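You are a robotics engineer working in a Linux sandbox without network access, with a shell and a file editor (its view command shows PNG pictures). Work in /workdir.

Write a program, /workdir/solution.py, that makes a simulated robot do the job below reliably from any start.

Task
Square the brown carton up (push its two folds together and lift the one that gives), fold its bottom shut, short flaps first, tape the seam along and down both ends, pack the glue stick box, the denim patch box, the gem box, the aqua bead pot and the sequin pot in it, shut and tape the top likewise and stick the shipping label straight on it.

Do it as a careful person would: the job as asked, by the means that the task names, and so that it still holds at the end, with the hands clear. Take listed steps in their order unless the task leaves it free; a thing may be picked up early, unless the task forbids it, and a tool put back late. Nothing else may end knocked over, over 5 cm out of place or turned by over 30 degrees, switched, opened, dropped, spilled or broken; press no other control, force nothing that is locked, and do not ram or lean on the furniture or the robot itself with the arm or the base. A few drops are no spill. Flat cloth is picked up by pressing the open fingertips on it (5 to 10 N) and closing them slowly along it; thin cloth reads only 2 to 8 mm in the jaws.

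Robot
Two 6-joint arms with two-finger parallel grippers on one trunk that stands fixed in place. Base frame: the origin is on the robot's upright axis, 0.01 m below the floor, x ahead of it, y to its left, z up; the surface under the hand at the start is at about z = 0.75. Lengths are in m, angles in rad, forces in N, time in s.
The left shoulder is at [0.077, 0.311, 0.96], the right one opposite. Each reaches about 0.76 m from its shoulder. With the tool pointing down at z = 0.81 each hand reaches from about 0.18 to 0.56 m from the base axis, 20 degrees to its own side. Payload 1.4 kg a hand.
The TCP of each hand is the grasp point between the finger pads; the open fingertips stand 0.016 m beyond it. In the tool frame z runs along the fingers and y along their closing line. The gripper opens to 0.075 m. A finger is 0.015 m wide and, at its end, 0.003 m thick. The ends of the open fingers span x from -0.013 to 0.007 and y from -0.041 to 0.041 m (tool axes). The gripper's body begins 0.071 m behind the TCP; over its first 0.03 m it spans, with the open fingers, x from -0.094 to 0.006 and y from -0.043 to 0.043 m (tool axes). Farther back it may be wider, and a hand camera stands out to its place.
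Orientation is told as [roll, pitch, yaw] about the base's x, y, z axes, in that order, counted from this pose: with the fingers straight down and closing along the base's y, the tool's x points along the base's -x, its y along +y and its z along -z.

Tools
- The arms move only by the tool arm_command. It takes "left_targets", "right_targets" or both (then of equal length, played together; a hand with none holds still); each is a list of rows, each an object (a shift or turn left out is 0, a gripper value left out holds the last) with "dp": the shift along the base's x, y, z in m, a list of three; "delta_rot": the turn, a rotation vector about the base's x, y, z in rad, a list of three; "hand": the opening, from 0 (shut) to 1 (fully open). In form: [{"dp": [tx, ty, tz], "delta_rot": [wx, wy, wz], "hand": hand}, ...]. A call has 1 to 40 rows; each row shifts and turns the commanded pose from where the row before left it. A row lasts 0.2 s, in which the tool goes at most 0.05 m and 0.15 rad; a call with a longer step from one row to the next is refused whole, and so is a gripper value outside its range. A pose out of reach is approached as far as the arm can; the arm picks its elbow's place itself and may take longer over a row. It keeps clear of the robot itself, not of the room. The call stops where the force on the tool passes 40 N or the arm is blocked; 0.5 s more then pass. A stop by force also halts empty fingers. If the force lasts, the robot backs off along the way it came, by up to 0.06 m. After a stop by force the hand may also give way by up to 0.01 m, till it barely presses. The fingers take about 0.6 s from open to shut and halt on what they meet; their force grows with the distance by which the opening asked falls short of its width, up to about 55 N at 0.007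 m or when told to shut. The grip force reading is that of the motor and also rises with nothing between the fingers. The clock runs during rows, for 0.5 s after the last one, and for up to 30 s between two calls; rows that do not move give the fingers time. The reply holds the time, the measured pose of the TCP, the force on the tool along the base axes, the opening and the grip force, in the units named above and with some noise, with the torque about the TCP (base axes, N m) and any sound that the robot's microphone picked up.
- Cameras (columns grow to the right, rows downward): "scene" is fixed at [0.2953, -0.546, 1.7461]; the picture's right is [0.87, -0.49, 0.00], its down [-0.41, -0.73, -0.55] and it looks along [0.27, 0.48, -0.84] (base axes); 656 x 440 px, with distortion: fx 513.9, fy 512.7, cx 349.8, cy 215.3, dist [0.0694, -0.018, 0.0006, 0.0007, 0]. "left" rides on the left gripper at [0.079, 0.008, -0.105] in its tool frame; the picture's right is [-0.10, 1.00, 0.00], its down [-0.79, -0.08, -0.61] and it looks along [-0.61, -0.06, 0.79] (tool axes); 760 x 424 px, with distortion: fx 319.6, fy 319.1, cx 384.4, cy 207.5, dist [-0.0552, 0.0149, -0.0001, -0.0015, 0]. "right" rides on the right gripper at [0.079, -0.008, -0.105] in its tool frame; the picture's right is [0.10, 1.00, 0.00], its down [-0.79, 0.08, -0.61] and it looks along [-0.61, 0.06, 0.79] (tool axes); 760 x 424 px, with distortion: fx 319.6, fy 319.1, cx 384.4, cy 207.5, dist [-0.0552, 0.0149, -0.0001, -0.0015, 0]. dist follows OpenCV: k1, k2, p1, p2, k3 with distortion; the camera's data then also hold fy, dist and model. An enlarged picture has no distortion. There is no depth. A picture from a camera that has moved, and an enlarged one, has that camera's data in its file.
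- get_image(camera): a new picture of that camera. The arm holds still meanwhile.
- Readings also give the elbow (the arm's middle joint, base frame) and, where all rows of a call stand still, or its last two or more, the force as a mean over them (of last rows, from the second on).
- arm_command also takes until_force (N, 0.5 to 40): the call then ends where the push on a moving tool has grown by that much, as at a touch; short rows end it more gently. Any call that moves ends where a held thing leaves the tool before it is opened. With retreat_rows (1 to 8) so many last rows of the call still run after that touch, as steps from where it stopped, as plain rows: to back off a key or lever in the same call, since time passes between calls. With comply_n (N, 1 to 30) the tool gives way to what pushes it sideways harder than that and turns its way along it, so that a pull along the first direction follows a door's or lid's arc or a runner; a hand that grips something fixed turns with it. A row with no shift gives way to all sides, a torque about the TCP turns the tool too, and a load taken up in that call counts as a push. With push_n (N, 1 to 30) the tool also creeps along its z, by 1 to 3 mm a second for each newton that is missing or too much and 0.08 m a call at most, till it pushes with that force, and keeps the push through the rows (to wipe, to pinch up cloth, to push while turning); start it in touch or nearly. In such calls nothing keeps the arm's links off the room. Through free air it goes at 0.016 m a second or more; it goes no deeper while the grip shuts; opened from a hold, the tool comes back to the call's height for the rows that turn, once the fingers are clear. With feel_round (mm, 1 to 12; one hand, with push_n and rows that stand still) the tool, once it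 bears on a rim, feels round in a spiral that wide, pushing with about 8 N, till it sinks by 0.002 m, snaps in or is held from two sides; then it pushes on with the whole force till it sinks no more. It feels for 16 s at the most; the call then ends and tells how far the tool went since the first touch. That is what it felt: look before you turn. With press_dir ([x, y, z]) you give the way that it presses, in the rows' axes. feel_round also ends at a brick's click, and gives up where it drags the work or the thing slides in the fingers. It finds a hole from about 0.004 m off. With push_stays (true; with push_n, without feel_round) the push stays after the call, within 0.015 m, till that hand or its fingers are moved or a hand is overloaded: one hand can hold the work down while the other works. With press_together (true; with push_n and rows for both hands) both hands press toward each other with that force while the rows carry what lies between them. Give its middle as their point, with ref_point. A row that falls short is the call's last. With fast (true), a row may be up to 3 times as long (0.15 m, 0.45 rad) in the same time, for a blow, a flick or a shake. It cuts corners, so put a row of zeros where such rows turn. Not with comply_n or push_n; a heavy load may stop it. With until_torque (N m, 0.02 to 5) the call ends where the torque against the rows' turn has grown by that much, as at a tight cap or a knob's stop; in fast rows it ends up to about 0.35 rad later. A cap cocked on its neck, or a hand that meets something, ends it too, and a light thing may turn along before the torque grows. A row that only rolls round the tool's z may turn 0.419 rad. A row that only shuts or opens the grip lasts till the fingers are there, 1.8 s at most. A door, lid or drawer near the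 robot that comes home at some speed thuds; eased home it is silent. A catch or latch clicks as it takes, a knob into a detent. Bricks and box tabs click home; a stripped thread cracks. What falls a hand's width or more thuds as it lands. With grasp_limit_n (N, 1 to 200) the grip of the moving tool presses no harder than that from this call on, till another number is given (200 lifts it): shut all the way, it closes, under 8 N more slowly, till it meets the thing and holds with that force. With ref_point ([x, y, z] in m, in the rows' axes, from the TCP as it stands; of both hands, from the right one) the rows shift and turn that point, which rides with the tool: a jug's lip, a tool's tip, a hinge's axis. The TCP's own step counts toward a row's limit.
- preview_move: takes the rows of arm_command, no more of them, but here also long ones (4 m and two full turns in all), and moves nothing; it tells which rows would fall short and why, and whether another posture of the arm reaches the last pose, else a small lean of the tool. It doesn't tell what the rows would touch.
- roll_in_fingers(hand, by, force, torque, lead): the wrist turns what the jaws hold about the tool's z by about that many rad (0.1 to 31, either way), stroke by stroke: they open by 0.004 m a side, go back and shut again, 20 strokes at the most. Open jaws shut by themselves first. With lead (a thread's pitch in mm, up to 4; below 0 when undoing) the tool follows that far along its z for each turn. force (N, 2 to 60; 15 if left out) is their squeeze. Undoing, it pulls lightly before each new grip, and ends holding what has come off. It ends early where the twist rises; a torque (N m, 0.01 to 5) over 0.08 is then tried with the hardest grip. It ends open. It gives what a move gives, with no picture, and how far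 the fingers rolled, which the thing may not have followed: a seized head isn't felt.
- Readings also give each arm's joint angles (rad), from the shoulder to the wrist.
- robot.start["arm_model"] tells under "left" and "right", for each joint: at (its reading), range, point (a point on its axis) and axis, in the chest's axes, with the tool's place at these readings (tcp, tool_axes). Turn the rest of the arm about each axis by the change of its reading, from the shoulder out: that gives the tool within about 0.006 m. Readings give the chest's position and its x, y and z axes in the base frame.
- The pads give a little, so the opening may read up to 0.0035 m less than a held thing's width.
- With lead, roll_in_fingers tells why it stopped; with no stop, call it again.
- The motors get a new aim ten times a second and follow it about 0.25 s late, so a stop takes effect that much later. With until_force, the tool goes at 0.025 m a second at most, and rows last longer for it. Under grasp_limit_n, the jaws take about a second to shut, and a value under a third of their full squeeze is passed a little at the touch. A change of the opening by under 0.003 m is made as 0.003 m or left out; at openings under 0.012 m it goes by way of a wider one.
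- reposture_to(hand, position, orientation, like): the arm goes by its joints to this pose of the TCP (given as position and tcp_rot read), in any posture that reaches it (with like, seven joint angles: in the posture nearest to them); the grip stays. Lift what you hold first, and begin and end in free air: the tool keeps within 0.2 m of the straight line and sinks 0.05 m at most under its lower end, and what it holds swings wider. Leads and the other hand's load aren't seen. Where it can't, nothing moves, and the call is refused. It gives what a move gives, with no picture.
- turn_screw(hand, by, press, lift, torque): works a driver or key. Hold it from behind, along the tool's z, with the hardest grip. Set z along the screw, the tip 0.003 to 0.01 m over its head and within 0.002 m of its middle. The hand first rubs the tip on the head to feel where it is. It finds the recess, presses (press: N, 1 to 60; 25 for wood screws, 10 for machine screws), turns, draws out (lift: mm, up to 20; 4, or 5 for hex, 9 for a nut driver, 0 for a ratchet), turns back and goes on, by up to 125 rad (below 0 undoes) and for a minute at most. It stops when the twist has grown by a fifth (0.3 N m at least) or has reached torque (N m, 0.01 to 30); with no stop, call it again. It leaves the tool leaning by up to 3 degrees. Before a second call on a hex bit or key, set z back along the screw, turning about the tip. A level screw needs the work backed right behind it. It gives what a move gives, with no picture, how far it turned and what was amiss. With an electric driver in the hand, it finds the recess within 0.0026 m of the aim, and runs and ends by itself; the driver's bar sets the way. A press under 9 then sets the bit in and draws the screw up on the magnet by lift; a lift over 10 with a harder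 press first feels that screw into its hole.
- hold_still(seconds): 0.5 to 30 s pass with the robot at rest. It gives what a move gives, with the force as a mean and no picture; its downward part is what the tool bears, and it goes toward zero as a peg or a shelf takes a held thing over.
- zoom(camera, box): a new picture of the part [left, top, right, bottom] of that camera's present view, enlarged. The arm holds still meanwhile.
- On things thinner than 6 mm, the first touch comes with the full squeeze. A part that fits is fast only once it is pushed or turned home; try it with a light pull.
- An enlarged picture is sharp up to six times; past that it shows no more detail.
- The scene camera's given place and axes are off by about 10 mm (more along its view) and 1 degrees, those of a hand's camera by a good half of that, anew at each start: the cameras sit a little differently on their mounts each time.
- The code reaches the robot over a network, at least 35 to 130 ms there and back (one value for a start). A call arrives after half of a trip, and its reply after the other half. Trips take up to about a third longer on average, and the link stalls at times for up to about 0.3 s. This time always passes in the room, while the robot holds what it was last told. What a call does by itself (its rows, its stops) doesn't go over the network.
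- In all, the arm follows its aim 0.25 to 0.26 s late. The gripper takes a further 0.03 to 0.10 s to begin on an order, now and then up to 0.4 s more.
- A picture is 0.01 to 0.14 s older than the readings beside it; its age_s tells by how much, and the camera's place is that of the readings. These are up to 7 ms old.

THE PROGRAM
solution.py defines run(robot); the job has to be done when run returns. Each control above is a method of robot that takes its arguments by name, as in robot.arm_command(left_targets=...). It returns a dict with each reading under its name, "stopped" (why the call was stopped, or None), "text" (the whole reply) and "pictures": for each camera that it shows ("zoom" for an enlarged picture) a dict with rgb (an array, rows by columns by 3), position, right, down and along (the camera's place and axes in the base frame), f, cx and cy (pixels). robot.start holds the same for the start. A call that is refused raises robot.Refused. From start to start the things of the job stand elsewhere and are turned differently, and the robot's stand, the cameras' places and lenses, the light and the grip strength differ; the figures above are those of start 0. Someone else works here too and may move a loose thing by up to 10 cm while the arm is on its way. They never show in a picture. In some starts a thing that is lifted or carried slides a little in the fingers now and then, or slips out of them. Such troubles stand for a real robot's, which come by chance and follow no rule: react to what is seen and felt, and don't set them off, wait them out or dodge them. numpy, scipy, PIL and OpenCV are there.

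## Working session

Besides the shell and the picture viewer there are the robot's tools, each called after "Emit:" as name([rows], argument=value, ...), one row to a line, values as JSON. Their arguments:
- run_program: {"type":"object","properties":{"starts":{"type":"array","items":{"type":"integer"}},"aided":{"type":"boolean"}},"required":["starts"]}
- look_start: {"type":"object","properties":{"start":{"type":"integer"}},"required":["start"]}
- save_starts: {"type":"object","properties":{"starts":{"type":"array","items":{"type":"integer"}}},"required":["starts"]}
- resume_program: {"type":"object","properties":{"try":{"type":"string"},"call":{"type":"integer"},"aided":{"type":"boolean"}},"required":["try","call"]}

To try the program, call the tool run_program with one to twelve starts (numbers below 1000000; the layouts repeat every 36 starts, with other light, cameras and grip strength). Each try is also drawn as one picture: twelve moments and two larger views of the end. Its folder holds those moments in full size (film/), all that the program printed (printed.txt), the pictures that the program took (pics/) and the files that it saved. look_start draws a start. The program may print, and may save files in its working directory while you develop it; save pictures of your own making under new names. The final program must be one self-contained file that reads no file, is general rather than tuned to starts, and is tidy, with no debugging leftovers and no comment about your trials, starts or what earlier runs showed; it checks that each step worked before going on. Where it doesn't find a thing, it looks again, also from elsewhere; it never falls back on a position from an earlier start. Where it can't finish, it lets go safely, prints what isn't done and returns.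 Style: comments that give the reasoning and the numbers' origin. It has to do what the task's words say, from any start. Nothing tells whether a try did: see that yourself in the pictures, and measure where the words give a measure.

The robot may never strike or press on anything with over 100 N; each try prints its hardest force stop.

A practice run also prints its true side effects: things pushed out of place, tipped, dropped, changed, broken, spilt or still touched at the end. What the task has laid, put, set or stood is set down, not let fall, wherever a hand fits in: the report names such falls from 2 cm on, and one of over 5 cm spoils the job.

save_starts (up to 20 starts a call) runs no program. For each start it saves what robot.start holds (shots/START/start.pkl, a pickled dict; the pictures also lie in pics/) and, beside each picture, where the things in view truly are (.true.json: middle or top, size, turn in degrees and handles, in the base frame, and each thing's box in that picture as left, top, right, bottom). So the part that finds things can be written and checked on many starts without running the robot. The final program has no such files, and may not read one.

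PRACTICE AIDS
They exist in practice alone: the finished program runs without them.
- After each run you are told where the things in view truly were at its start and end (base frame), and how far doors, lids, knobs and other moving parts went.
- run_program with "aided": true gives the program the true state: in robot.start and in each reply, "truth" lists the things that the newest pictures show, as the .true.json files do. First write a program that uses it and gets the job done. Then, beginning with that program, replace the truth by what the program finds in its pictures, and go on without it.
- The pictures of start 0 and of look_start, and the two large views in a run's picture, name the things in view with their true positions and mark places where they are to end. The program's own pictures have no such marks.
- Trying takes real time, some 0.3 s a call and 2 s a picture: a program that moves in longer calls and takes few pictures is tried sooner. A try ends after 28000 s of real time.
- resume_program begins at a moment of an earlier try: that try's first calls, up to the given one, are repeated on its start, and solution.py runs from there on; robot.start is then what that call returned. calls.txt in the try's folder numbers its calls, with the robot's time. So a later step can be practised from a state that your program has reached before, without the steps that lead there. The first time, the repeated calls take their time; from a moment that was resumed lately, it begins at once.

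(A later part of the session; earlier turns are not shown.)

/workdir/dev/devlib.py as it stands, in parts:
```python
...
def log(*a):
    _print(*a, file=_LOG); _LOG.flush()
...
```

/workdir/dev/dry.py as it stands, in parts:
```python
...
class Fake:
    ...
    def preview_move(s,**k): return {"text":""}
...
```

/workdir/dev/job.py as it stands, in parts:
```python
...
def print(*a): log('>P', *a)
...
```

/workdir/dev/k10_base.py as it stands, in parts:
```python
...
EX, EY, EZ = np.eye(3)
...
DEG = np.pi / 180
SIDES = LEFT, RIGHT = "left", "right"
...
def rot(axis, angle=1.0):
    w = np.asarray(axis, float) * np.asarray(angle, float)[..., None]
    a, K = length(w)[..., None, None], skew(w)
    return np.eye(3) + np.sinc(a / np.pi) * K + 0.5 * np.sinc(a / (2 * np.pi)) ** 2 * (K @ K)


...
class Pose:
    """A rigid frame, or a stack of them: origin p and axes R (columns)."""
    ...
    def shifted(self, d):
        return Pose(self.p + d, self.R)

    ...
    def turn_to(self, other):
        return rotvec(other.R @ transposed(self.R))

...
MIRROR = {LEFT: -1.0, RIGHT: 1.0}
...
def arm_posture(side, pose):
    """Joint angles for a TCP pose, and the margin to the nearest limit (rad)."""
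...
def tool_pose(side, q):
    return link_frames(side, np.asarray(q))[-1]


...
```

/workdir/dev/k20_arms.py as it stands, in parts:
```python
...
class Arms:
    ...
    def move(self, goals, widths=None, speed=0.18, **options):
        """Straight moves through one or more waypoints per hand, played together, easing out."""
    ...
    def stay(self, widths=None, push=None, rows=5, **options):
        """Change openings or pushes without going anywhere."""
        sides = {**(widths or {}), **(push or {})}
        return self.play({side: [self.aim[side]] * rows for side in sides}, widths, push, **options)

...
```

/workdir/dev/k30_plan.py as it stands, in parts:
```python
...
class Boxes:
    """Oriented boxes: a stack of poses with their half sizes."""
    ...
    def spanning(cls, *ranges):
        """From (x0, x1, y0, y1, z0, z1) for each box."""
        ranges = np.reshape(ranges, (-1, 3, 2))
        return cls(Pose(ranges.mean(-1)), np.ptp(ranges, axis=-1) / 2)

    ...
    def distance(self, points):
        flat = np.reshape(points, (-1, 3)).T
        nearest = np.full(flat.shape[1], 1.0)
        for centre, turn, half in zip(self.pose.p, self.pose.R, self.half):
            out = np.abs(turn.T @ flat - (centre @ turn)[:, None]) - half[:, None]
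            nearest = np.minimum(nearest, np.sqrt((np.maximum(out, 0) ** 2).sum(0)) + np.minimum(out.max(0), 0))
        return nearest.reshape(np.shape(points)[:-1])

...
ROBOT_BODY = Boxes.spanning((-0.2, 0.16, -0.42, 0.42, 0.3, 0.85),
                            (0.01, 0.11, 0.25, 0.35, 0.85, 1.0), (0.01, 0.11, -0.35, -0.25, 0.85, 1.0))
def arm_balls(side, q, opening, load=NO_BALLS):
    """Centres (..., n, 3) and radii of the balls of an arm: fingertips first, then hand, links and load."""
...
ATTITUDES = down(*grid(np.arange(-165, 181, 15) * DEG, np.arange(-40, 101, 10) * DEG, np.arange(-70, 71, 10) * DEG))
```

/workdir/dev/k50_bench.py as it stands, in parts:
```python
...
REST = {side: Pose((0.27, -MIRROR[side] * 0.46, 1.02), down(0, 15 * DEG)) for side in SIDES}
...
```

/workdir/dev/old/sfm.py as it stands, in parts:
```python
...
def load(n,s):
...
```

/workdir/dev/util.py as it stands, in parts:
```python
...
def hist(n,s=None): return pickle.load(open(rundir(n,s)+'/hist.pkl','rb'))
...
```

Emit:
run_program(starts=[2,8], aided=true)

```text
start 2: the program ran to its end; ended at 531 s after 243 calls; force stops 1, the hardest at 42 N; side effects: none; picture: runs/061_start2/film.png
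truly, at the start (base frame, m): brown carton middle [0.448, 0.097, 0.743], turned -87.0 degrees; glue stick box middle [0.389, 0.377, 0.761], turned 85.0 degrees; brown carton inside top [0.403, 0.095, 0.83], turned -87.0 degrees; denim patch box middle [0.469, 0.37, 0.76], turned 85.0 degrees; gem box middle [0.55, 0.363, 0.762], turned 85.0 degrees; aqua bead pot middle [0.624, 0.312, 0.768], turned 85.0 degrees; sequin pot middle [0.632, 0.401, 0.768], turned 85.0 degrees; shipping label middle [0.67, -0.236, 0.816], turned -87.0 degrees; brown carton front bottom flap middle [0.354, 0.092, 0.743], turned to 0.0 degrees (shut 90.0, open 0.0); brown carton back bottom flap middle [0.363, -0.077, 0.753], turned to 0.0 degrees (shut 90.0, open 0.0); brown carton left bottom flap middle [0.356, 0.128, 0.75], turned to 0.0 degrees (shut 90.0, open 0.0); brown carton right bottom flap middle [0.369, -0.112, 0.746], turned to -0.0 degrees (shut 90.0, open 0.0); brown carton back wall middle [0.457, -0.072, 0.753], turned to 178.0 degrees (shut 90.0, open 0.0); brown carton left wall middle [0.446, 0.132, 0.75], turned to 2.0 degrees (shut 90.0, open 0.0); brown carton right wall middle [0.459, -0.108, 0.746], turned to 2.0 degrees (shut 90.0, open 0.0); brown carton front top flap middle [0.541, 0.102, 0.743], turned to 0.0 degrees (shut 90.0, open 0.0)
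truly, at the end (base frame, m): brown carton middle [0.482, -0.02, 0.743], turned -66.0 degrees; glue stick box middle [0.389, 0.377, 0.761], turned 85.0 degrees; brown carton inside top [0.441, -0.038, 0.83], turned -66.0 degrees; denim patch box middle [0.469, 0.37, 0.76], turned 85.0 degrees; gem box middle [0.55, 0.363, 0.762], turned 85.0 degrees; aqua bead pot middle [0.624, 0.312, 0.768], turned 85.0 degrees; sequin pot middle [0.632, 0.401, 0.768], turned 85.0 degrees; shipping label middle [0.67, -0.236, 0.816], turned -87.0 degrees; red tape gun middle [0.403, -0.517, 0.77], turned 40.0 degrees; order board middle [0.508, 0.367, 0.745], turned 85.0 degrees; brown carton right bottom flap middle [0.45, -0.17, 0.829], turned to 0.3 degrees (shut 90.0, open 0.0); brown carton back bottom flap middle [0.4, -0.064, 0.907], turned to 12.8 degrees (shut 90.0, open 0.0); denim shorts middle [0.59, 0.604, 0.775], its own corners (two of the hem, then the upper outer ends) [[0.582, 0.558, 0.742], [0.711, 0.574, 0.742], [0.705, 0.678, 0.747], [0.555, 0.696, 0.743]], the middle of its top edge [0.665, 0.629, 0.742], 18% lying open
truly, parts that move: brown carton front bottom flap turns from 90 (shut) to 0 (open) degrees: 0 at the start, 0 to 4.8 on the way, 1 at the end; brown carton back bottom flap turns from 90 (shut) to 0 (open) degrees: 0 at the start, -0.8 to 28.5 on the way, 12.8 at the end; brown carton left bottom flap turns from 90 (shut) to 0 (open) degrees: 0 at the start, -0.4 to 1.4 on the way, 0.4 at the end; brown carton right bottom flap turns from 90 (shut) to 0 (open) degrees: -0 at the start, -0 to 0.3 on the way, 0.3 at the end; brown carton back wall turns from 90 (shut) to 0 (open) degrees: 178 at the start, 45 to 178 on the way, 92.5 at the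 end; brown carton left wall turns from 90 (shut) to 0 (open) degrees: 2 at the start, 2 to 135 on the way, 87.5 at the end; brown carton right wall turns from 90 (shut) to 0 (open) degrees: 2 at the start, 2 to 135 on the way, 87.5 at the end; brown carton front top flap turns from 90 (shut) to 0 (open) degrees: 0 at the start, 0 to 0 on the way, 0 at the end

start 8: the program ran to its end; ended at 202 s after 127 calls; force stops 0; side effects: none; picture: runs/061_start8/film.png
truly, at the start (base frame, m): brown carton middle [0.377, -0.063, 0.742], turned -107.0 degrees; glue stick box middle [0.287, 0.245, 0.76], turned 92.0 degrees; brown carton inside top [0.335, -0.05, 0.829], turned -107.0 degrees; denim patch box middle [0.367, 0.247, 0.759], turned 92.0 degrees; gem box middle [0.449, 0.25, 0.761], turned 92.0 degrees; aqua bead pot middle [0.528, 0.207, 0.767], turned 92.0 degrees; sequin pot middle [0.525, 0.297, 0.767], turned 92.0 degrees; shipping label middle [0.582, -0.371, 0.815], turned -87.0 degrees; brown carton back bottom flap middle [0.238, -0.199, 0.752], turned to 0.0 degrees (shut 90.0, open 0.0); brown carton back wall middle [0.328, -0.226, 0.752], turned to 178.0 degrees (shut 90.0, open 0.0); brown carton front bottom flap middle [0.287, -0.036, 0.742], turned to 0.0 degrees (shut 90.0, open 0.0); brown carton left bottom flap middle [0.301, -0.004, 0.749], turned to 0.0 degrees (shut 90.0, open 0.0); brown carton left wall middle [0.387, -0.03, 0.749], turned to 2.0 degrees (shut 90.0, open 0.0); brown carton right bottom flap middle [0.231, -0.233, 0.745], turned to -0.0 degrees (shut 90.0, open 0.0); brown carton right wall middle [0.317, -0.26, 0.745], turned to 2.0 degrees (shut 90.0, open 0.0); brown carton back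 top flap middle [0.418, -0.253, 0.752], turned to 0.0 degrees (shut 90.0, open 0.0)
truly, at the end (base frame, m): brown carton middle [0.377, -0.063, 0.742], turned -107.0 degrees; glue stick box middle [0.287, 0.245, 0.76], turned 92.0 degrees; brown carton inside top [0.335, -0.05, 0.829], turned -107.0 degrees; denim patch box middle [0.367, 0.247, 0.759], turned 92.0 degrees; gem box middle [0.449, 0.25, 0.761], turned 92.0 degrees; aqua bead pot middle [0.528, 0.207, 0.767], turned 92.0 degrees; shipping label middle [0.582, -0.371, 0.815], turned -87.0 degrees; red tape gun middle [0.36, -0.432, 0.769], turned -21.0 degrees; brown carton right wall middle [0.317, -0.26, 0.745], turned to 2.0 degrees (shut 90.0, open 0.0); brown carton right top flap middle [0.404, -0.286, 0.745], turned to -0.0 degrees (shut 90.0, open 0.0); brown carton right bottom flap middle [0.231, -0.233, 0.745], turned to -0.0 degrees (shut 90.0, open 0.0); brown carton back wall middle [0.328, -0.226, 0.752], turned to 178.0 degrees (shut 90.0, open 0.0); brown carton back top flap middle [0.418, -0.253, 0.752], turned to 0.0 degrees (shut 90.0, open 0.0); order board middle [0.407, 0.249, 0.744], turned 92.0 degrees; brown carton back bottom flap middle [0.238, -0.199, 0.752], turned to 0.0 degrees (shut 90.0, open 0.0); denim shorts middle [0.578, 0.464, 0.774], its own corners (two of the hem, then the upper outer ends) [[0.566, 0.419, 0.742], [0.696, 0.424, 0.741], [0.698, 0.529, 0.746], [0.55, 0.558, 0.742]], the middle of its top edge [0.654, 0.482, 0.742], 18% lying open
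truly, parts that move: brown carton back bottom flap turns from 90 (shut) to 0 (open) degrees: 0 at the start, 0 to 0 on the way, 0 at the end; brown carton back wall turns from 90 (shut) to 0 (open) degrees: 178 at the start, 178 to 178 on the way, 178 at the end; brown carton front bottom flap turns from 90 (shut) to 0 (open) degrees: 0 at the start, 0 to 0 on the way, 0 at the end; brown carton left bottom flap turns from 90 (shut) to 0 (open) degrees: 0 at the start, 0 to 0 on the way, 0 at the end; brown carton left wall turns from 90 (shut) to 0 (open) degrees: 2 at the start, 2 to 2 on the way, 2 at the end; brown carton right bottom flap turns from 90 (shut) to 0 (open) degrees: -0 at the start, -0 to -0 on the way, -0 at the end; brown carton right wall turns from 90 (shut) to 0 (open) degrees: 2 at the start, 2 to 2 on the way, 2 at the end; brown carton back top flap turns from 90 (shut) to 0 (open) degrees: 0 at the start, 0 to 0 on the way, 0 at the end
```

```bash
cd /workdir && G='^>' dev/L none; sed -n '/STEP 1/,$p' runs/061_start8/log.txt | cut -c1-220 | head -30
```

```text
runs/061_start2
> STEP 0 #0 t=0
> off [-4 -3 -4] worst (np.int64(6), 'label feeder')
> STEP 1 #76 t=115
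> #90 gun roller [-3 -1 -1] handle err [5 -1 -2]
> STEP 2 #95 t=163
> #125 C (0.452,-0.069,2) upNone c2 0,0,-0,-0 0,0,0,0 | moved d[5 -84 -82] r1 c-88 f-0@3 | seen d[-3 0 1] r1 c0 f4@0 
>P While squaring the carton up: the carton does not stay square.
> #138 C (0.452,-0.069,2) upNone c2 0,0,-0,-0 2,0,-2,0 | moved d[3 0 -1] r1 c-0 f-4@0 | seen d[-2 -1 -1] r0 c-1 f5@0 
> #166 C (0.457,0.020,-4) upNone c94 5,0,0,-0 2,-2,-1,0 | moved d[10 6 -1] r6 c4 f-4@1 | seen d[-1 -2 0] r0 c-1 f-7@0 
> STEP 3 #166 t=377
> carry the carton 6.1
> #175 C (0.457,0.020,-4) upNone c94 -1,0,0,-0 2,0,-1,1 | moved d[1 2 0] r0 c1 f-2@2 | seen d[-1 0 0] r1 c-1 f6@2 
> #175 has_moved carton
> carry the carton 5.2
> #191 C (0.475,-0.018,23) upNone c94 -2,0,-1,0 2,-1,-0,0 | moved d[35 -18 -47] r143 c1 f-6@2 | seen d[0 1 0] r1 c-0 f-2@0 
>P While folding the short bottom flaps: the left hand was stopped on its way: out of reach.
> #210 C (0.480,-0.026,24) upNone c88 -4,0,13,0 3,-0,-0,0 | moved d[5 -9 0] r1 c-6 f13@2 | seen d[0 0 0] r0 c-1 f2@0 
>P While folding the short bottom flaps: the left hand was stopped on its way: out of reach.
> #229 C (0.480,-0.026,24) upNone c88 -3,0,13,0 2,-0,-0,0 | moved d[0 0 0] r0 c1 f-1@3 | seen d[0 1 0] r0 c-0 f-1@4 
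>P While folding the short bottom flaps: the left hand was stopped on its way: out of reach.
> GAVE UP 3
runs/061_start8
> STEP 0 #0 t=0
> off [4 2 -3] worst (np.int64(3), 'tape gun')
> STEP 1 #72 t=105
>P While laying the tape gun ready: the hand met something on its way to the tape gun.
> #92 C (0.356,-0.143,-17) upNone c2 0,-0,0,0 0,0,0,0 | moved d[-1 -1 0] r0 c0 f0@0 | seen d[1 0 0] r0 c-0 f3@0 
>P While laying the tape gun ready: the hand met something on its way to the tape gun.
> #112 C (0.356,-0.143,-17) upNone c2 0,-0,0,0 1,0,-1,1 | moved d[-1 0 0] r0 c0 f-3@0 | seen d[0 0 0] r0 c-0 f-5@1 
>P While laying the tape gun ready: the hand met something on its way to the tape gun.
> GAVE UP 1
> STEP 1 #72 t=105
- park the tape gun 0.0
-     right margin 0.37 z[-0.27 -0.32 -0.91] cam[ 0.58  0.69 -0.42] -> z[ 0.  0. -1.] cam[-0.64 -0.77  0.  ]
- take the tape gun 0.0
-     right margin 0.43 z[ 0.39 -0.15 -0.91] cam[-0.85  0.32 -0.42] -> z[ 0.39 -0.15 -0.91] cam[-0.85  0.32 -0.42]
#73 arm_ t=129.2 | L[0.269 0.461 1.018] e[-1  1 -2] r[0 0 1] F[-4 -5 -5] w0.0
#74 arm_ t=131.8 | R[ 0.283 -0.418  0.814] e[-3  1 -2] r[0 1 0] F[2 2 4] w50.0
#75 hold t=132.9 | L[0.269 0.459 1.018] e[-1 -1 -2] r[0 0 0] F[-4 -6 -5] w0.0 | R[ 0.285 -0.418  0.815] e[-1  0 -1] r[0 0 0] F[2 2 4] w50.0
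- #76 locate tape gun True [ 3 -2  0] 0
#77 arm_ t=134.0 | R[ 0.287 -0.421  0.806] e[-8  1 12] r[0 0 0] F[2 1 4] w50.0  !! right hand out of reach, approached as far as the arm can: row 2 (row 2: the arm would meet the robot's body; short by 0.005 m and 0.0 ra
#78 arm_ t=134.8 | R[ 0.286 -0.419  0.808] e[-23   8  46] r[0 0 1] F[1 0 4] w50.0  !! right hand out of reach, approached as far as the arm can: row 1 (row 1: the arm would meet the robot's body; short by 0.012 m and 0.0
>P While laying the tape gun ready: the hand met something on its way to the tape gun.
#79 arm_ t=135.8 | L[0.269 0.459 1.018] e[-1 -1 -2] r[0 0 0] F[-3 -6 -5] w0.0
#80 repo t=136.7 | L[0.269 0.459 1.018] e[0 0 0] r[0 0 0] F[1 0 0] w0.0
#81 arm_ t=137.8 | R[ 0.29  -0.42   0.804] e[0 0 0] r[0 0 0] F[0 0 4] w50.0
#82 repo t=138.6 | R[ 0.29  -0.42   0.805] e[0 0 0] r[0 0 0] F[ 0 -1  0] w50.0
#83 arm_ t=139.6 | L[0.269 0.459 1.018] e[ 0 -1  0] r[0 0 0] F[ 0  1 -1] w12.0
#84 arm_ t=140.8 | L[0.269 0.459 1.018] e[-1 -1 -2] r[0 0 0] F[-1  2 -2] w12.0
#85 arm_ t=141.8 | R[ 0.29  -0.42   0.805] e[0 1 0] r[0 0 0] F[ 2 -1  0] w62.0
#86 arm_ t=143.8 | R[ 0.283 -0.418  0.862] e[ 0  0 -2] r[0 1 0] F[ 1  2 -4] w62.0
#87 arm_ t=145.6 | R[ 0.272 -0.461  1.019] e[ 2 -1 -1] r[0 0 0] F[-2  5 -4] w62.0
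#88 arm_ t=149.4 | L[0.273 0.017 0.966] e[-1 -2 -1] r[0 0 0] F[-4  6 -3] w75.2
#89 arm_ t=151.6 | R[ 0.267 -0.313  0.967] e[-3  0  0] r[0 1 0] F[ 5 -3  2] w74.8
#90 hold t=152.7 | L[0.273 0.017 0.966] e[-1 -2 -2] r[0 0 0] F[-6  7 -3] w75.2 | R[ 0.267 -0.312  0.967] e[-3  1  0] r[0 1 0] F[ 5 -3  2] w74.8
#91 get_ left C[0.377, -0.063, 0.742] y-107 t0 W=2.0
> #92 C (0.356,-0.143,-17) upNone c2 0,-0,0,0 0,0,0,0 | moved d[-1 -1  0] r0 c0 f0@0 | seen d[1 0 0] r0 c-0 f3@0  
- park the tape gun 0.0
-     right margin 0.45 z[-0.27 -0.32 -0.91] cam[ 0.58  0.69 -0.42] -> z[ 0.  0. -1.] cam[-0.64 -0.77  0.  ]
- take the tape gun 0.0
-     right margin 0.44 z[ 0.39 -0.15 -0.91] cam[-0.85  0.32 -0.42] -> z[ 0.39 -0.15 -0.91] cam[-0.85  0.32 -0.42]
```

```bash
cd /workdir && cat > dev/P <<'E'
#!/bin/bash
# P run start from to : log lines between two call numbers
cd /workdir; awk -v a=$3 -v b=$4 '/^#[0-9]+/{n=substr($1,2)+0} n>=a&&n<=b' runs/$(printf %03d $1)_start$2/log.txt | grep -v -E "${X:-get_|hold t=}" | sed -E "s/ arm_ t=[0-9.]+//; s/ +/ /g; s/\[ /[/g; s/ (bb|fb|lb|rb)=90//g; s/ t90//; s/ W=90\.[0-9]//; s/ hand out of reach, approached as far as the arm can//; s/0\.([0-9])/.\1/g" | cut -c1-${W:-260}
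E
chmod +x dev/P; dev/P 61 2 95 118; echo; dev/P 61 2 166 200; cat /tmp/sim_b.txt | head -3
```

```text
#95 | R[.347 -.586 .813] e[-1 1 -3] r[0 0 0] F[1 1 -5] w46.7
> STEP 2 #95 t=163
- square the carton up 1.9
- left margin .49 z[.17 -.34 -.93] cam[-.98 -.06 -.16] -> z[.2 -.86 -.46] cam[-.98 -.16 -.11]
- right margin .19 z[.17 0. -.98] cam[-.98 0. -.17] -> z[.17 0. -.98] cam[-.98 0. -.17]
#96 | L[.433 .237 .801] e[-3 -1 -1] r[0 1 0] F[0 1 4] w.0 I[.403, .095, .83] y-87 W=2.0
#97 | R[.449 -.206 .798] e[-6 4 -5] r[0 1 1] F[0 -1 4] w.0
#101 | R[.453 -.211 .798] e[-3 -1 -6] r[0 0 0] F[-2 -1 -2] w.0
#102 | R[.46 -.209 .804] e[4 0 1] r[0 0 0] F[0 1 -6] w.0
#103 | L[.432 .236 .752] e[-4 -1 0] r[0 1 0] F[-1 1 5] w.0 | R[.456 -.21 .755] e[0 -1 2] r[0 0 0] F[1 2 4] w.0
#104 | L[.432 .235 .752] e[-4 12 -1] r[1 1 1] F[-1 10 9] w.0 | R[.455 -.186 .755] e[0 10 2] r[2 -1 1] F[-11 -7 5] w.0 C[.447, .114, .743] y-87 t0 W=2.0
#105 | L[.433 .237 .75 ] e[-3 14 -2] r[2 1 1] F[-4 26 12] w.0 | R[.456 -.19 .755] e[1 6 2] r[0 0 1] F[-3 -23 -1] w.0 C[.448, .114, .743] y-87 t0 W=2.1
#106 | L[.433 .236 .751] e[-4 12 -2] r[1 1 1] F[0 21 11] w.0 | R[.459 -.186 .768] e[4 9 3] r[1 -1 1] F[-1 -14 -5] w.0 C[.449, .114, .743] y-86 t0 W=6.8
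#107 | L[.433 .236 .752] e[-4 12 -1] r[1 1 1] F[-2 13 9] w.0 | R[.465 -.182 .793] e[10 9 4] r[3 -2 1] F[-1 -8 -5] w.0 C[.45, .114, .748] y-86 t3 W=9.0
#108 | L[.433 .235 .752] e[-4 12 0] r[1 1 1] F[2 10 7] w.0 | R[.459 -.175 .834] e[5 -1 5] r[0 -1 0] F[1 -8 -3] w.0 C[.448, .115, .76] y-86 t8 W=9.0
#109 | L[.432 .238 .751] e[-5 28 -2] r[6 1 1] F[-2 9 12] w.0 | R[.455 -.163 .879] e[1 -9 4] r[-2 -1 0] F[0 -6 -3] w.0 C[.447, .117, .774] y-87 t15 W=9.0
#110 | L[.431 .239 .749] e[-7 51 -3] r[10 3 5] F[-4 17 20] w.0 | R[.451 -.153 .904] e[-1 -25 1] r[-5 0 -1] F[-12 -12 -2] w.0 C[.446, .12, .781] y-88 t18 W=9.0
#111 | L[.43 .241 .751] e[-9 75 0] r[11 7 9] F[0 1 0] w.0 | R[.453 -.158 .919] e[2 -62 6] r[-11 1 -1] F[5 1 2] w.0 C[.448, .107, .762] y-88 t9 W=4.0 !! stopped in row 5 (left hand): the force on the tool passed its limit at 42 N (the readings are from after th
#112 | L[.441 .153 .746] e[2 1 -3] r[1 -1 0] F[1 3 5] w.0 | R[.446 -.038 .901] e[-3 20 -4] r[3 0 1] F[-12 -9 -3] w.0 C[.454, .022, .743] y-89 t0 W=2.0
#113 | L[.441 .15 .746] e[1 -2 -3] r[1 -1 0] F[0 3 6] w.0 | R[.443 -.005 .885] e[-4 19 -4] r[4 0 1] F[-14 -10 -3] w.0 C[.454, .02, .743] y-88 t0 W=2.0
#114 | L[.441 .15 .746] e[1 -2 -3] r[1 -1 0] F[1 3 5] w.0 | R[.443 .017 .867] e[-3 17 -4] r[3 0 1] F[-14 -13 -3] w.0 C[.453, .019, .743] y-88 t0 W=2.0
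#117 | L[.439 .148 .746] e[0 -4 -3] r[1 -1 -1] F[0 1 4] w.0 | R[.454 -.157 .907] e[0 9 -5] r[2 0 1] F[12 5 2] w.0
#118 | L[.438 .177 .783] e[-1 0 -6] r[2 0 0] F[0 -3 -5] w.0

#167 | R[.269 -.459 1.02 ] e[-1 1 0] r[0 0 0] F[6 -3 4] w74.9
#168 | L[.286 -.082 .869] e[-2 3 -4] r[1 1 0] F[0 -1 4] w34.9
#171 | L[.35 .174 1.051] e[0 2 -1] r[0 1 0] F[4 -4 6] w74.9
#172 | R[.353 -.147 1.047] e[0 0 -2] r[0 0 0] F[-6 -4 -5] w74.9
> #175 C (.457,.020,-4) upNone c94 -1,0,0,-0 2,0,-1,1 | moved d[1 2 0] r0 c1 f-2@2 | seen d[-1 0 0] r1 c-1 f6@2 
> #175 has_moved carton
> carry the carton 5.2
- right margin .34 z[.76 -.12 -.64] cam[-.64 .02 -.77] -> z[.58 -.28 -.77] cam[.68 -.36 .64]
#176 | L[.268 .46 1.018] e[-2 0 -2] r[-1 1 0] F[6 3 4] w74.9
#177 | R[.3 .164 .876] e[-8 3 3] r[0 0 1] F[1 10 2] w34.9
#180 | R[.311 .158 .872] e[4 -2 -1] r[0 0 -1] F[-1 -6 0] w34.9
#181 | R[.312 .158 .872] e[4 -2 -1] r[0 0 -1] F[-2 -11 0] w34.9
#182 | R[.358 .153 .868] e[0 -1 -5] r[-1 0 0] F[-6 -15 0] w34.9 C[.481, .021, .743] y-103 t0 W=86.3
#183 | R[.36 .16 .87] e[3 5 -3] r[1 0 0] F[-4 -10 0] w2.2 C[.484, .018, .743] y-101 t0
#184 | R[.265 .037 .945] e[-72 122 -38] r[65 -20 -70] F[2 2 1] w.0 C[.481, -.02, .743] y-66 t0 W=94.4 !! stopped in row 13 (right hand): the held thing left the tool; the commanded pose is now the measured one
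#185 | R[.277 .027 .954] e[0 0 0] r[0 0 0] F[1 -1 -1] w34.9 C[.481, -.02, .743] y-66 t0 W=93.7
#186 | R[.241 .001 .978] e[-3 1 -2] r[0 0 -1] F[2 9 1] w34.9
#187 | L[.329 .157 1.094] e[5 4 -1] r[0 -1 -1] F[1 1 -4] w74.9
#188 | R[.327 -.163 1.093] e[-2 1 -1] r[0 0 -1] F[-1 0 -5] w74.9
true_carton residual .0037153381390362056
> #191 C (.475,-.018,23) upNone c94 -2,0,-1,0 2,-1,-0,0 | moved d[35 -18 -47] r143 c1 f-6@2 | seen d[0 1 0] r1 c-0 f-2@0 
- carry the carton 2.4
- left margin .46 z[.47 .16 -.87] cam[.77 .39 .5 ] -> z[.87 .04 -.5 ] cam[-.5 -.06 -.87]
#192 | R[.267 -.459 1.018] e[-3 1 -2] r[0 1 -1] F[0 1 3] w74.9
#193 | L[.295 .034 .888] e[13 3 38] r[0 -5 -2] F[0 0 8] w34.9 C[.48, -.02, .747] y-66 t5 bb=26 fb=5 W=91.5 !! left: row 15 (row 15: the arm would meet the robot's body; short by .015 m and .0 rad)
#194 repo t=443.6 | L[.296 .031 .886] e[4 -1 3] r[0 -1 0] F[0 -1 2] w34.9 C[.48, -.02, .747] y-66 t4 bb=26 fb=4
#195 | L[.298 .03 .883] e[16 0 33] r[0 -7 -1] F[-1 6 6] w34.9 C[.48, -.02, .747] y-66 t5 bb=28 fb=5 !! left: row 2 (row 2: the arm would meet the robot's body; short by .013 m and .035 rad)
#196 repo t=445.6 | L[.298 .03 .882] e[3 1 3] r[0 -1 1] F[1 0 2] w34.9 C[.48, -.02, .747] y-66 t4 bb=28 fb=4
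>P While folding the short bottom flaps: the left hand was stopped on its way: out of reach.
#197 | L[.298 .03 .883] e[3 1 4] r[0 -1 0] F[0 0 2] w34.9 C[.48, -.02, .746] y-66 t4 bb=28 fb=4 W=89.9
#198 repo t=447.4 | L[.3 .031 .884] e[2 2 2] r[0 -1 0] F[0 -1 0] w34.9 C[.48, -.02, .746] y-66 t3 bb=27 fb=3 W=89.9
#199 | R[.267 -.458 1.017] e[-3 2 -3] r[1 1 -1] F[0 1 2] w74.9 C[.48, -.02, .745] y-66 t3 bb=27 fb=3 W=89.9
#200 repo t=449.4 | R[.267 -.458 1.017] e[0 0 0] r[0 0 0] F[0 0 0] w74.9
12 park-tape-gun:0.0 take-tape-gun:0.0 | squar-up:1.9 | carry:2.4 fold-short-flaps:0.2 fold-short-flaps:0.3 (0.44,-0.02,0)| carry:0.2 fold-long-flap:0.3 shut-long-flap:0.1 shut-long-flap:0.3 (0.46,-0.02,42)| take-tape-gun:0.0 tape-seam:0.3 | turn-over:1.6 | carry:0.3 bend-flaps-out:0.3 pack-sequi-pot:0.2 pack-gem-box:0.3 pack-aqua-bead-pot:0.7 pack-glue-stick-box:1.3 pack-denim-patch-box:4.2! (0.42,-0.04,42)m-0.03!| carry:0.0 fold-short-flaps:1.1 | fold-long-flap:0.3 shut-long-flap:0.2 shut-long-flap:0.2 (0.46,-0.02,42)| take-tape-gun:0.0 tape-seam:0.1 | stick-label-on:0.9 press-label-on:0.1 press-label-on:0.5 press-label-on:0.5 | T976 cpu26
13 park-tape-gun:0.0 take-tape-gun:0.0 | squar-up:2.6 | carry:2.3 fold-short-flaps:0.1 fold-short-flaps:0.3 (0.44,0.00,0)| carry:0.2 fold-long-flap:0.3 shut-long-flap:0.1 shut-long-flap:0.3 (0.46,-0.02,42)| take-tape-gun:0.0 tape-seam:0.3 | turn-over:1.6 | carry:0.6 bend-flaps-out:0.3 pack-sequi-pot:0.1 pack-gem-box:0.3 pack-denim-patch-box:0.5 pack-aqua-bead-pot:0.7 pack-glue-stick-box:0.9 (0.42,0.00,42)| fold-short-flaps:1.0 | fold-long-flap:0.2 shut-long-flap:0.2 shut-long-flap:0.2 (0.42,0.00,42)| take-tape-gun:0.0 tape-seam:0.9 | stick-label-on:3.1 press-label-on:0.0 press-label-on:0.4 press-label-on:0.4 | T973 cpu23
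14 park-tape-gun:0.0 take-tape-gun:0.0 | squar-up:2.1 | carry:2.2 fold-short-flaps:0.1 fold-short-flaps:0.3 (0.44,0.00,0)| carry:0.2 fold-long-flap:0.3 shut-long-flap:0.1 shut-long-flap:0.3 (0.46,-0.02,42)| take-tape-gun:0.0 tape-seam:0.4 | turn-over:1.5 | carry:0.2 bend-flaps-out:0.3 pack-gem-box:0.5 pack-aqua-bead-pot:0.7 pack-glue-stick-box:1.0 pack-denim-patch-box:1.1 reach-sequi-pot:0.1 pack-sequi-pot:0.4 (0.42,-0.02,42)| carry:0.0 fold-short-flaps:1.2 | fold-long-flap:0.2 shut-long-flap:0.2 shut-long-flap:0.2 (0.42,0.02,49)| take-tape-gun:0.0 tape-seam:0.8 | stick-label-on:1.2 press-label-on:0.0 press-label-on:0.6 press-label-on:0.6 | T1005 cpu27
```

```bash
cd /workdir && dev/P 61 2 139 160; python3 - <<'E'
import pickle
H=pickle.load(open('/workdir/runs/061_start2/hist.pkl','rb'))
for h in H:
    if 104<=h['n']<=112: print(h['n'],h['t'],[(t['name'][13:],t['now']) for t in h['truth'] if 'now' in t and ('wall' in t['name'] or abs(t['now'])>.3)],h.get('heard'))
E
grep -n "W=" runs/023_start*/log.txt | sed -E "s/ arm_ t=[0-9.]+//; s/ +/ /g" | cut -c1-220 | head -14
```

```text
#139 | L[.44 .159 .801] e[-2 2 -2] r[0 1 0] F[1 -2 4] w.0
#140 | R[.455 -.29 .803] e[0 0 0] r[0 0 0] F[-7 1 1] w.0
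#144 | L[.44 .16 .799] e[-2 2 -3] r[0 0 0] F[-4 1 1] w.0
#145 | L[.444 .158 .802] e[2 1 -1] r[0 0 0] F[-5 1 -2] w.0
#146 | L[.441 .158 .752] e[-1 0 0] r[0 0 0] F[0 0 5] w.0 | R[.45 -.291 .755] e[-5 -1 2] r[0 1 0] F[0 0 7] w.0
#147 | L[.44 .134 .753] e[-2 -10 0] r[-2 0 -1] F[-3 2 3] w.0 | R[.45 -.291 .755] e[-5 -16 2] r[-3 1 0] F[-4 -9 7] w.0 C[.453, .01, .743] y-88 t0 W=2.0
#148 | L[.441 .134 .751] e[-1 -9 -2] r[-1 0 -1] F[-7 21 7] w.0 | R[.448 -.296 .756] e[-6 -20 2] r[-4 1 0] F[-4 -27 7] w.0
#149 | L[.441 .134 .752] e[-1 -10 -1] r[-1 0 -1] F[-6 14 6] w.0 | R[.449 -.293 .761] e[-5 -17 -4] r[-3 1 0] F[-1 -19 -4] w.0 C[.453, .01, .743] y-88 t0 W=4.3
#150 | L[.441 .133 .752] e[-2 -10 -1] r[-2 0 -1] F[-6 6 5] w.0 | R[.455 -.287 .79 ] e[1 -15 1] r[-2 0 0] F[0 -11 -4] w.0 C[.455, .01, .743] y-87 t0 W=14.1
#151 | L[.441 .135 .752] e[-1 -9 0] r[-2 0 -1] F[-2 3 4] w.0 | R[.455 -.266 .835] e[2 -11 6] r[-2 -1 0] F[-1 -11 -2] w.0 C[.455, .012, .743] y-87 t0 W=3.4
#152 | L[.44 .141 .751] e[-2 -5 -1] r[-1 0 0] F[0 0 5] w.0 | R[.456 -.222 .882] e[4 -4 7] r[-2 -1 0] F[-1 -7 -3] w.0 C[.456, .015, .743] y-87 t0 W=51.5
#153 | L[.44 .144 .75 ] e[-2 -5 -2] r[0 0 -1] F[0 -2 4] w.0 | R[.455 -.174 .911] e[4 -6 7] r[-1 -1 0] F[-11 -8 0] w.0 C[.456, .016, .744] y-87 t0 W=7.3
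#154 | L[.44 .15 .747] e[-2 -1 -3] r[0 0 0] F[0 0 3] w.0 | R[.449 -.114 .911] e[-1 -2 -1] r[0 0 0] F[-12 -8 -2] w.0 C[.455, .02, .744] y-88 t1
#155 | L[.44 .153 .745] e[-2 1 -4] r[1 1 0] F[-1 0 4] w.0 | R[.447 -.06 .903] e[-1 -1 -2] r[-1 0 0] F[-13 -10 -4] w.0 C[.459, .021, .744] y-91 t1 W=109.3
#156 | L[.44 .153 .745] e[-2 1 -4] r[0 1 0] F[-2 1 4] w.0 | R[.446 -.026 .888] e[0 -2 -1] r[0 0 0] F[-14 -12 -3] w.0 C[.46, .019, .745] y-94 t1 W=123.8
#157 | L[.441 .157 .745] e[-1 4 -4] r[0 1 1] F[-2 1 4] w.0 | R[.446 -.008 .872] e[0 -8 1] r[-2 0 0] F[-13 -14 -1] w.0 C[.46, .017, .748] y-95 t2 W=135.0
#160 | L[.441 .157 .746] e[-1 5 -3] r[0 1 1] F[-2 0 3] w.0 | R[.45 -.182 .909] e[-1 0 -3] r[0 0 0] F[11 5 1] w.0 C[.46, .018, .743] y-95 t0 W=93.8
104 177.6 [('right wall', 2.0), ('left wall', 2.0), ('back wall', 178.0)] None
105 179.5 [('right wall', 2.1), ('left wall', 2.1), ('back wall', 177.9)] None
106 180.8 [('right wall', 6.8), ('left wall', 6.8), ('back wall', 173.2)] None
107 182.3 [('left wall', 9.0), ('right wall', 9.0), ('back wall', 171.0)] None
108 183.9 [('left wall', 9.0), ('right wall', 9.0), ('back wall', 171.0)] None
109 185.8 [('left wall', 9.0), ('right wall', 9.0), ('back wall', 171.0)] None
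110 187.5 [('left wall', 9.0), ('right wall', 9.0), ('back wall', 171.0)] None
111 189.3 [('left wall', 4.0), ('right wall', 4.0), ('back wall', 176.0)] None
112 192.1 [('left wall', 2.0), ('left bottom flap', -0.4), ('back wall', 178.0), ('back top flap', -0.7)] None
3:#1 | L[0.49 0.163 0.799] e[-3 1 -4] r[ 1 0 -1] F[-10 2 1] w0.0 | R[ 0.485 -0.286 0.801] e[-1 -3 -3] r[0 0 0] F[-10 0 1] w0.0 C[0.493, 0.022, 0.75] y-91 t0 W=2.0
5:#3 | L[0.486 0.152 0.757] e[-7 5 -6] r[0 1 0] F[-6 8 8] w0.0 | R[ 0.484 -0.273 0.76 ] e[-3 -6 -4] r[0 0 0] F[-11 -8 4] w0.0 C[0.493, 0.027, 0.75] y-91 t0 W=2.0
6:#4 | L[0.483 0.155 0.755] e[-9 8 -8] r[2 2 0] F[-9 30 8] w0.0 | R[ 0.489 -0.276 0.763] e[ 2 -8 -1] r[-2 0 0] F[ -4 -27 -1] w0.0 C[0.495, 0.028, 0.751] y-91 t1 W=2.5
7:#5 | R[ 0.489 -0.275 0.777] e[ 2 -7 3] r[-2 0 0] F[ 1 -25 -4] w0.0 C[0.495, 0.028, 0.75] y-91 t0 W=7.6
8:#6 hold t=11.8 | L[0.483 0.155 0.755] e[-9 8 -8] r[2 2 0] F[-7 29 8] w0.0 | R[ 0.489 -0.275 0.777] e[ 2 -7 3] r[-2 0 0] F[ 1 -25 -3] w0.0 C[0.495, 0.028, 0.75] y-91 t0 W=7.9
9:#7 | R[ 0.491 -0.272 0.8 ] e[ 4 -4 11] r[-2 -1 0] F[ 0 -24 0] w0.0 C[0.495, 0.027, 0.75] y-90 t0 W=15.7
10:#8 hold t=14.8 | L[0.484 0.153 0.755] e[-9 6 -8] r[2 2 0] F[-8 27 8] w0.0 | R[ 0.492 -0.272 0.802] e[ 5 -4 13] r[-2 -1 0] F[ 0 -24 0] w0.0 C[0.496, 0.026, 0.75] y-90 t0 W=16.4
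11:#9 | R[ 0.493 -0.259 0.835] e[ 6 9 21] r[ 0 -2 1] F[ -1 -20 2] w0.0 C[0.496, 0.026, 0.75] y-90 t0 W=28.5
12:#10 hold t=18.1 | L[0.484 0.153 0.755] e[-9 6 -8] r[2 2 0] F[-8 27 8] w0.0 | R[ 0.493 -0.258 0.837] e[ 6 10 23] r[ 0 -2 1] F[ -1 -21 3] w0.0 C[0.496, 0.026, 0.75] y-90 t0 W=29.2
13:#11 | R[ 0.484 -0.163 0.884] e[ -3 104 40] r[18 -2 6] F[ 0 -5 3] w0.0 C[0.474, -0.106, 0.765] y-85 t6 W=129.8
14:#12 hold t=21.7 | L[0.449 0.048 0.771] e[-43 -99 8] r[-17 6 -9] F[-7 6 1] w0.0 | R[ 0.483 -0.159 0.886] e[ -4 109 42] r[20 -2 6] F[ 0 -5 3] w0.0 C[0.475, -0.11, 0.767] y-86 t8 W=133.2
15:#13 zoom left C[0.475, -0.11, 0.767] y-86 t8 W=133.3
```

```bash
cd /workdir && grep -l "W=9\.0" runs/*/log.txt; for d in runs/0[0-5]*/; do w=$(grep -o "W=[0-9.]*" $d/log.txt 2>/dev/null | cut -c3- | awk '$1>2.5&&$1<40' | uniq | head -14 | tr '\n' ' '); [ -n "$w" ] && echo $d $w; done; ls runs/061_start2/film; grep -n "^1[01][0-9]" runs/061_start2/calls.txt | cut -c1-100 | head -14
```

```text
runs/061_start2/log.txt
runs/022_start28/ 2.8
runs/023_start28/ 7.6 7.9 15.7 16.4 28.5 29.2
runs/024_start28/ 7.6 11.9 31.8
runs/035_start28/ 34.0 28.4 19.8 15.0
00_0s.png
01_24s.png
02_40s.png
03_67s.png
04_92s.png
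05_109s.png
06_155s.png
07_186s.png
08_275s.png
09_365s.png
10_432s.png
11_531s.png
100:100 172.2 s get_image
101:101 173.4 s arm_command
102:102 174.5 s arm_command
103:103 176.3 s arm_command
104:104 177.6 s arm_command
105:105 179.5 s arm_command
106:106 180.8 s arm_command
107:107 182.3 s arm_command
108:108 183.9 s arm_command
109:109 185.8 s arm_command
110:110 187.5 s arm_command
111:111 189.3 s arm_command
112:112 192.1 s arm_command
113:113 193.7 s arm_command
```

View /workdir/runs/061_start2/film/07_186s.png

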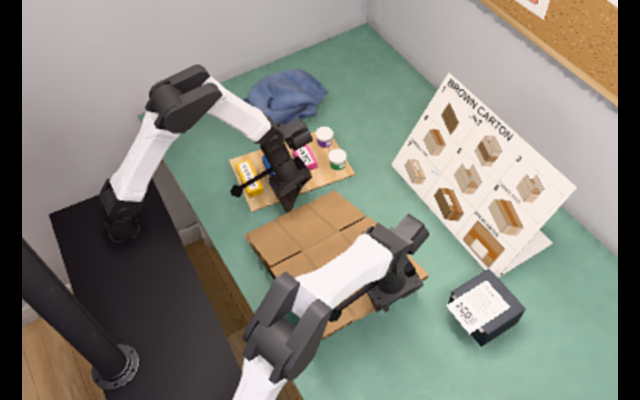

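```bash
cd /workdir && cat > dev/a.py <<'E'
def experiment(robot,A):
    ac=rot(EZ,3*DEG)@EY
    for f in (12,14,16,18,20,22):
        A.stay(push={LEFT:-f*ac-(2+f/5)*EZ,RIGHT:f*ac},rows=4)
        if robot.wall>10: break
    A.move({RIGHT:A.aim[RIGHT].shifted(-0.02*EZ)},speed=0.03)
    for k in range(6): A.move({RIGHT:A.aim[RIGHT].shifted(0.007*EZ)},speed=0.03)
E
python3 dev/build.py a.py 2 61 107
```

```text
resume 061_start2 107
```

Emit:
resume_program(try="061_start2", call=107, aided=true)

```text
start 2: the program ran to its end; ended at 195 s after 9 calls; force stops 0; side effects: order carton is still touched; order carton right is still touched; order carton left is still touched; picture: runs/062_start2/film.png
truly, at the start (base frame, m): brown carton middle [0.448, 0.097, 0.743], turned -87.0 degrees; glue stick box middle [0.389, 0.377, 0.761], turned 85.0 degrees; brown carton inside top [0.403, 0.095, 0.83], turned -87.0 degrees; denim patch box middle [0.469, 0.37, 0.76], turned 85.0 degrees; gem box middle [0.55, 0.363, 0.762], turned 85.0 degrees; aqua bead pot middle [0.624, 0.312, 0.768], turned 85.0 degrees; sequin pot middle [0.632, 0.401, 0.768], turned 85.0 degrees; shipping label middle [0.67, -0.236, 0.816], turned -87.0 degrees; brown carton front bottom flap middle [0.354, 0.092, 0.743], turned to 0.0 degrees (shut 90.0, open 0.0); brown carton back bottom flap middle [0.363, -0.077, 0.753], turned to 0.0 degrees (shut 90.0, open 0.0); brown carton left bottom flap middle [0.356, 0.128, 0.75], turned to 0.0 degrees (shut 90.0, open 0.0); brown carton right bottom flap middle [0.369, -0.112, 0.746], turned to -0.0 degrees (shut 90.0, open 0.0); brown carton back wall middle [0.457, -0.072, 0.753], turned to 178.0 degrees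 (shut 90.0, open 0.0); brown carton left wall middle [0.446, 0.132, 0.75], turned to 2.0 degrees (shut 90.0, open 0.0); brown carton right wall middle [0.459, -0.108, 0.746], turned to 2.0 degrees (shut 90.0, open 0.0); brown carton front top flap middle [0.541, 0.102, 0.743], turned to 0.0 degrees (shut 90.0, open 0.0)
truly, at the end (base frame, m): brown carton middle [0.447, 0.114, 0.743], turned -87.0 degrees; glue stick box middle [0.389, 0.377, 0.761], turned 85.0 degrees; brown carton inside top [0.403, 0.111, 0.83], turned -87.0 degrees; denim patch box middle [0.469, 0.37, 0.76], turned 85.0 degrees; gem box middle [0.55, 0.363, 0.762], turned 85.0 degrees; aqua bead pot middle [0.624, 0.312, 0.768], turned 85.0 degrees; sequin pot middle [0.632, 0.401, 0.768], turned 85.0 degrees; shipping label middle [0.67, -0.236, 0.816], turned -87.0 degrees; brown carton left wall middle [0.445, 0.157, 0.782], turned to 24.6 degrees (shut 90.0, open 0.0); brown carton right wall middle [0.458, -0.084, 0.778], turned to 24.6 degrees (shut 90.0, open 0.0); brown carton left bottom flap middle [0.355, 0.152, 0.782], turned to 0.0 degrees (shut 90.0, open 0.0); brown carton back wall middle [0.455, -0.041, 0.817], turned to 155.4 degrees (shut 90.0, open 0.0); brown carton right bottom flap middle [0.368, -0.089, 0.778], turned to -0.0 degrees (shut 90.0, open 0.0); brown carton left top flap middle [0.535, 0.162, 0.782], turned to 0.0 degrees (shut 90.0, open 0.0); order board middle [0.508, 0.367, 0.745], turned 85.0 degrees; brown carton front bottom flap middle [0.354, 0.109, 0.743], turned to 0.0 degrees (shut 90.0, open 0.0)
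truly, parts that move: brown carton front bottom flap turns from 90 (shut) to 0 (open) degrees: 0 at the start, 0 to 0 on the way, 0 at the end; brown carton back bottom flap turns from 90 (shut) to 0 (open) degrees: 0 at the start, 0 to 0 on the way, 0 at the end; brown carton left bottom flap turns from 90 (shut) to 0 (open) degrees: 0 at the start, 0 to 0 on the way, 0 at the end; brown carton right bottom flap turns from 90 (shut) to 0 (open) degrees: -0 at the start, -0 to -0 on the way, -0 at the end; brown carton back wall turns from 90 (shut) to 0 (open) degrees: 178 at the start, 155.4 to 178 on the way, 155.4 at the end; brown carton left wall turns from 90 (shut) to 0 (open) degrees: 2 at the start, 2 to 24.6 on the way, 24.6 at the end; brown carton right wall turns from 90 (shut) to 0 (open) degrees: 2 at the start, 2 to 24.6 on the way, 24.6 at the end; brown carton front top flap turns from 90 (shut) to 0 (open) degrees: 0 at the start, 0 to 0 on the way, 0 at the end
```

```bash
cd /workdir && dev/L none
```

```text
runs/062_start2
#108 | L[0.433 0.236 0.752] e[-4 13 -1] r[1 1 1] F[-3 12 9] w0.0 | R[0.464 -0.182 0.794] e[9 9 5] r[3 -2 1] F[2 -7 -5] w0.0 C[0.45, 0.114, 0.748] y-86 t3 W=9.0
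#109 | L[0.433 0.237 0.751] e[-3 13 -2] r[1 1 1] F[-1 19 8] w0.0 | R[0.463 -0.181 0.796] e[8 11 7] r[3 -2 1] F[2 -13 -3] w0.0 C[0.45, 0.114, 0.743] y-86 t0 W=16.4
#110 | R[0.458 -0.187 0.77 ] e[3 5 1] r[2 -1 1] F[0 -17 5] w0.0 C[0.449, 0.114, 0.743] y-86 t0 W=7.2
#111 | R[0.449 -0.187 0.77 ] e[-6 5 -6] r[2 1 1] F[3 -14 -4] w0.0 C[0.446, 0.114, 0.743] y-88 t0 W=7.5
#112 | R[0.448 -0.185 0.784] e[-7 7 1] r[2 1 1] F[0 -14 -4] w0.0 C[0.446, 0.114, 0.743] y-88 t0 W=12.2
#113 | R[0.451 -0.183 0.793] e[-3 9 3] r[3 1 1] F[0 -13 -3] w0.0 C[0.447, 0.114, 0.743] y-87 t0 W=15.2
#114 | R[0.453 -0.18 0.801] e[-2 11 4] r[3 0 1] F[-1 -13 -4] w0.0 C[0.447, 0.114, 0.743] y-87 t0 W=18.1
#115 | R[0.453 -0.177 0.811] e[-2 15 6] r[4 0 1] F[0 -13 -3] w0.0 C[0.447, 0.114, 0.743] y-87 t0 W=21.5
#116 | R[0.454 -0.174 0.819] e[-1 18 8] r[4 0 2] F[-1 -12 -2] w0.0 C[0.447, 0.114, 0.743] y-87 t0 W=24.5
real time 21
```

```bash
cd /workdir && cat > dev/a.py <<'E'
def experiment(robot,A):
    A.move(REST,{s:0.035 for s in SIDES}); rng=np.random.default_rng(1); out=[]
    while len(out)<420:
        side=SIDES[len(out)%2]
        P=Pose((rng.uniform(.16,.36),-MIRROR[side]*rng.uniform(-.2,.62),rng.uniform(.75,1.0)),ATTITUDES[rng.integers(len(ATTITUDES))])
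        q,m=arm_posture(side,P)
        if m<0.05: continue
        c,r=arm_balls(side,q,0.035)
        if ((ROBOT_BODY+Boxes.spanning((-.1,.1,-.2,.2,.8,1.2))).distance(c)-r).min()>0.04 and rng.random()<0.8: continue
        q0=arm_posture(side,A.sent[side])[0]; Q=q0+(q-q0)*np.linspace(0,1,41)[:,None]**0.7; T=tool_pose(side,Q)
        rows=[{'dp':(b.p-a.p).tolist(),'delta_rot':a.turn_to(b).tolist()} for a,b in zip(T[:-1],T[1:])]
        out.append((side,Q,robot._r.preview_move(**{side+'_targets':rows})['text']))
    pickle.dump(out,open('prev.pkl','wb'))
E
python3 dev/build.py a.py 2
```

```text
(no output)
```

Emit:
run_program(starts=[2], aided=true)

```text
start 2: the program ran to its end; ended at 62 s after 421 calls; force stops 0; side effects: none; picture: runs/063_start2/film.png
truly, at the start (base frame, m): brown carton middle [0.448, 0.097, 0.743], turned -87.0 degrees; glue stick box middle [0.389, 0.377, 0.761], turned 85.0 degrees; brown carton inside top [0.403, 0.095, 0.83], turned -87.0 degrees; denim patch box middle [0.469, 0.37, 0.76], turned 85.0 degrees; gem box middle [0.55, 0.363, 0.762], turned 85.0 degrees; aqua bead pot middle [0.624, 0.312, 0.768], turned 85.0 degrees; sequin pot middle [0.632, 0.401, 0.768], turned 85.0 degrees; shipping label middle [0.67, -0.236, 0.816], turned -87.0 degrees; brown carton front bottom flap middle [0.354, 0.092, 0.743], turned to 0.0 degrees (shut 90.0, open 0.0); brown carton back bottom flap middle [0.363, -0.077, 0.753], turned to 0.0 degrees (shut 90.0, open 0.0); brown carton left bottom flap middle [0.356, 0.128, 0.75], turned to 0.0 degrees (shut 90.0, open 0.0); brown carton right bottom flap middle [0.369, -0.112, 0.746], turned to -0.0 degrees (shut 90.0, open 0.0); brown carton back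 wall middle [0.457, -0.072, 0.753], turned to 178.0 degrees (shut 90.0, open 0.0); brown carton left wall middle [0.446, 0.132, 0.75], turned to 2.0 degrees (shut 90.0, open 0.0); brown carton right wall middle [0.459, -0.108, 0.746], turned to 2.0 degrees (shut 90.0, open 0.0); brown carton front top flap middle [0.541, 0.102, 0.743], turned to 0.0 degrees (shut 90.0, open 0.0)
truly, at the end (base frame, m): brown carton middle [0.448, 0.097, 0.743], turned -87.0 degrees; glue stick box middle [0.389, 0.377, 0.761], turned 85.0 degrees; brown carton inside top [0.403, 0.095, 0.83], turned -87.0 degrees; denim patch box middle [0.469, 0.37, 0.76], turned 85.0 degrees; gem box middle [0.55, 0.363, 0.762], turned 85.0 degrees; aqua bead pot middle [0.624, 0.312, 0.768], turned 85.0 degrees; sequin pot middle [0.632, 0.401, 0.768], turned 85.0 degrees; shipping label middle [0.67, -0.236, 0.816], turned -87.0 degrees; red tape gun middle [0.449, -0.318, 0.77], turned 3.0 degrees; order board middle [0.508, 0.367, 0.745], turned 85.0 degrees; brown carton left bottom flap middle [0.356, 0.128, 0.75], turned to 0.0 degrees (shut 90.0, open 0.0); denim shorts middle [0.59, 0.604, 0.775], its own corners (two of the hem, then the upper outer ends) [[0.582, 0.558, 0.742], [0.711, 0.574, 0.742], [0.705, 0.678, 0.747], [0.555, 0.696, 0.743]], the middle of its top edge [0.665, 0.629, 0.742], 18% lying open; brown carton left wall middle [0.446, 0.132, 0.75], turned to 2.0 degrees (shut 90.0, open 0.0)
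truly, parts that move: brown carton front bottom flap turns from 90 (shut) to 0 (open) degrees: 0 at the start, 0 to 0 on the way, 0 at the end; brown carton back bottom flap turns from 90 (shut) to 0 (open) degrees: 0 at the start, 0 to 0 on the way, 0 at the end; brown carton left bottom flap turns from 90 (shut) to 0 (open) degrees: 0 at the start, 0 to 0 on the way, 0 at the end; brown carton right bottom flap turns from 90 (shut) to 0 (open) degrees: -0 at the start, -0 to -0 on the way, -0 at the end; brown carton back wall turns from 90 (shut) to 0 (open) degrees: 178 at the start, 178 to 178 on the way, 178 at the end; brown carton left wall turns from 90 (shut) to 0 (open) degrees: 2 at the start, 2 to 2 on the way, 2 at the end; brown carton right wall turns from 90 (shut) to 0 (open) degrees: 2 at the start, 2 to 2 on the way, 2 at the end; brown carton front top flap turns from 90 (shut) to 0 (open) degrees: 0 at the start, 0 to 0 on the way, 0 at the end
```

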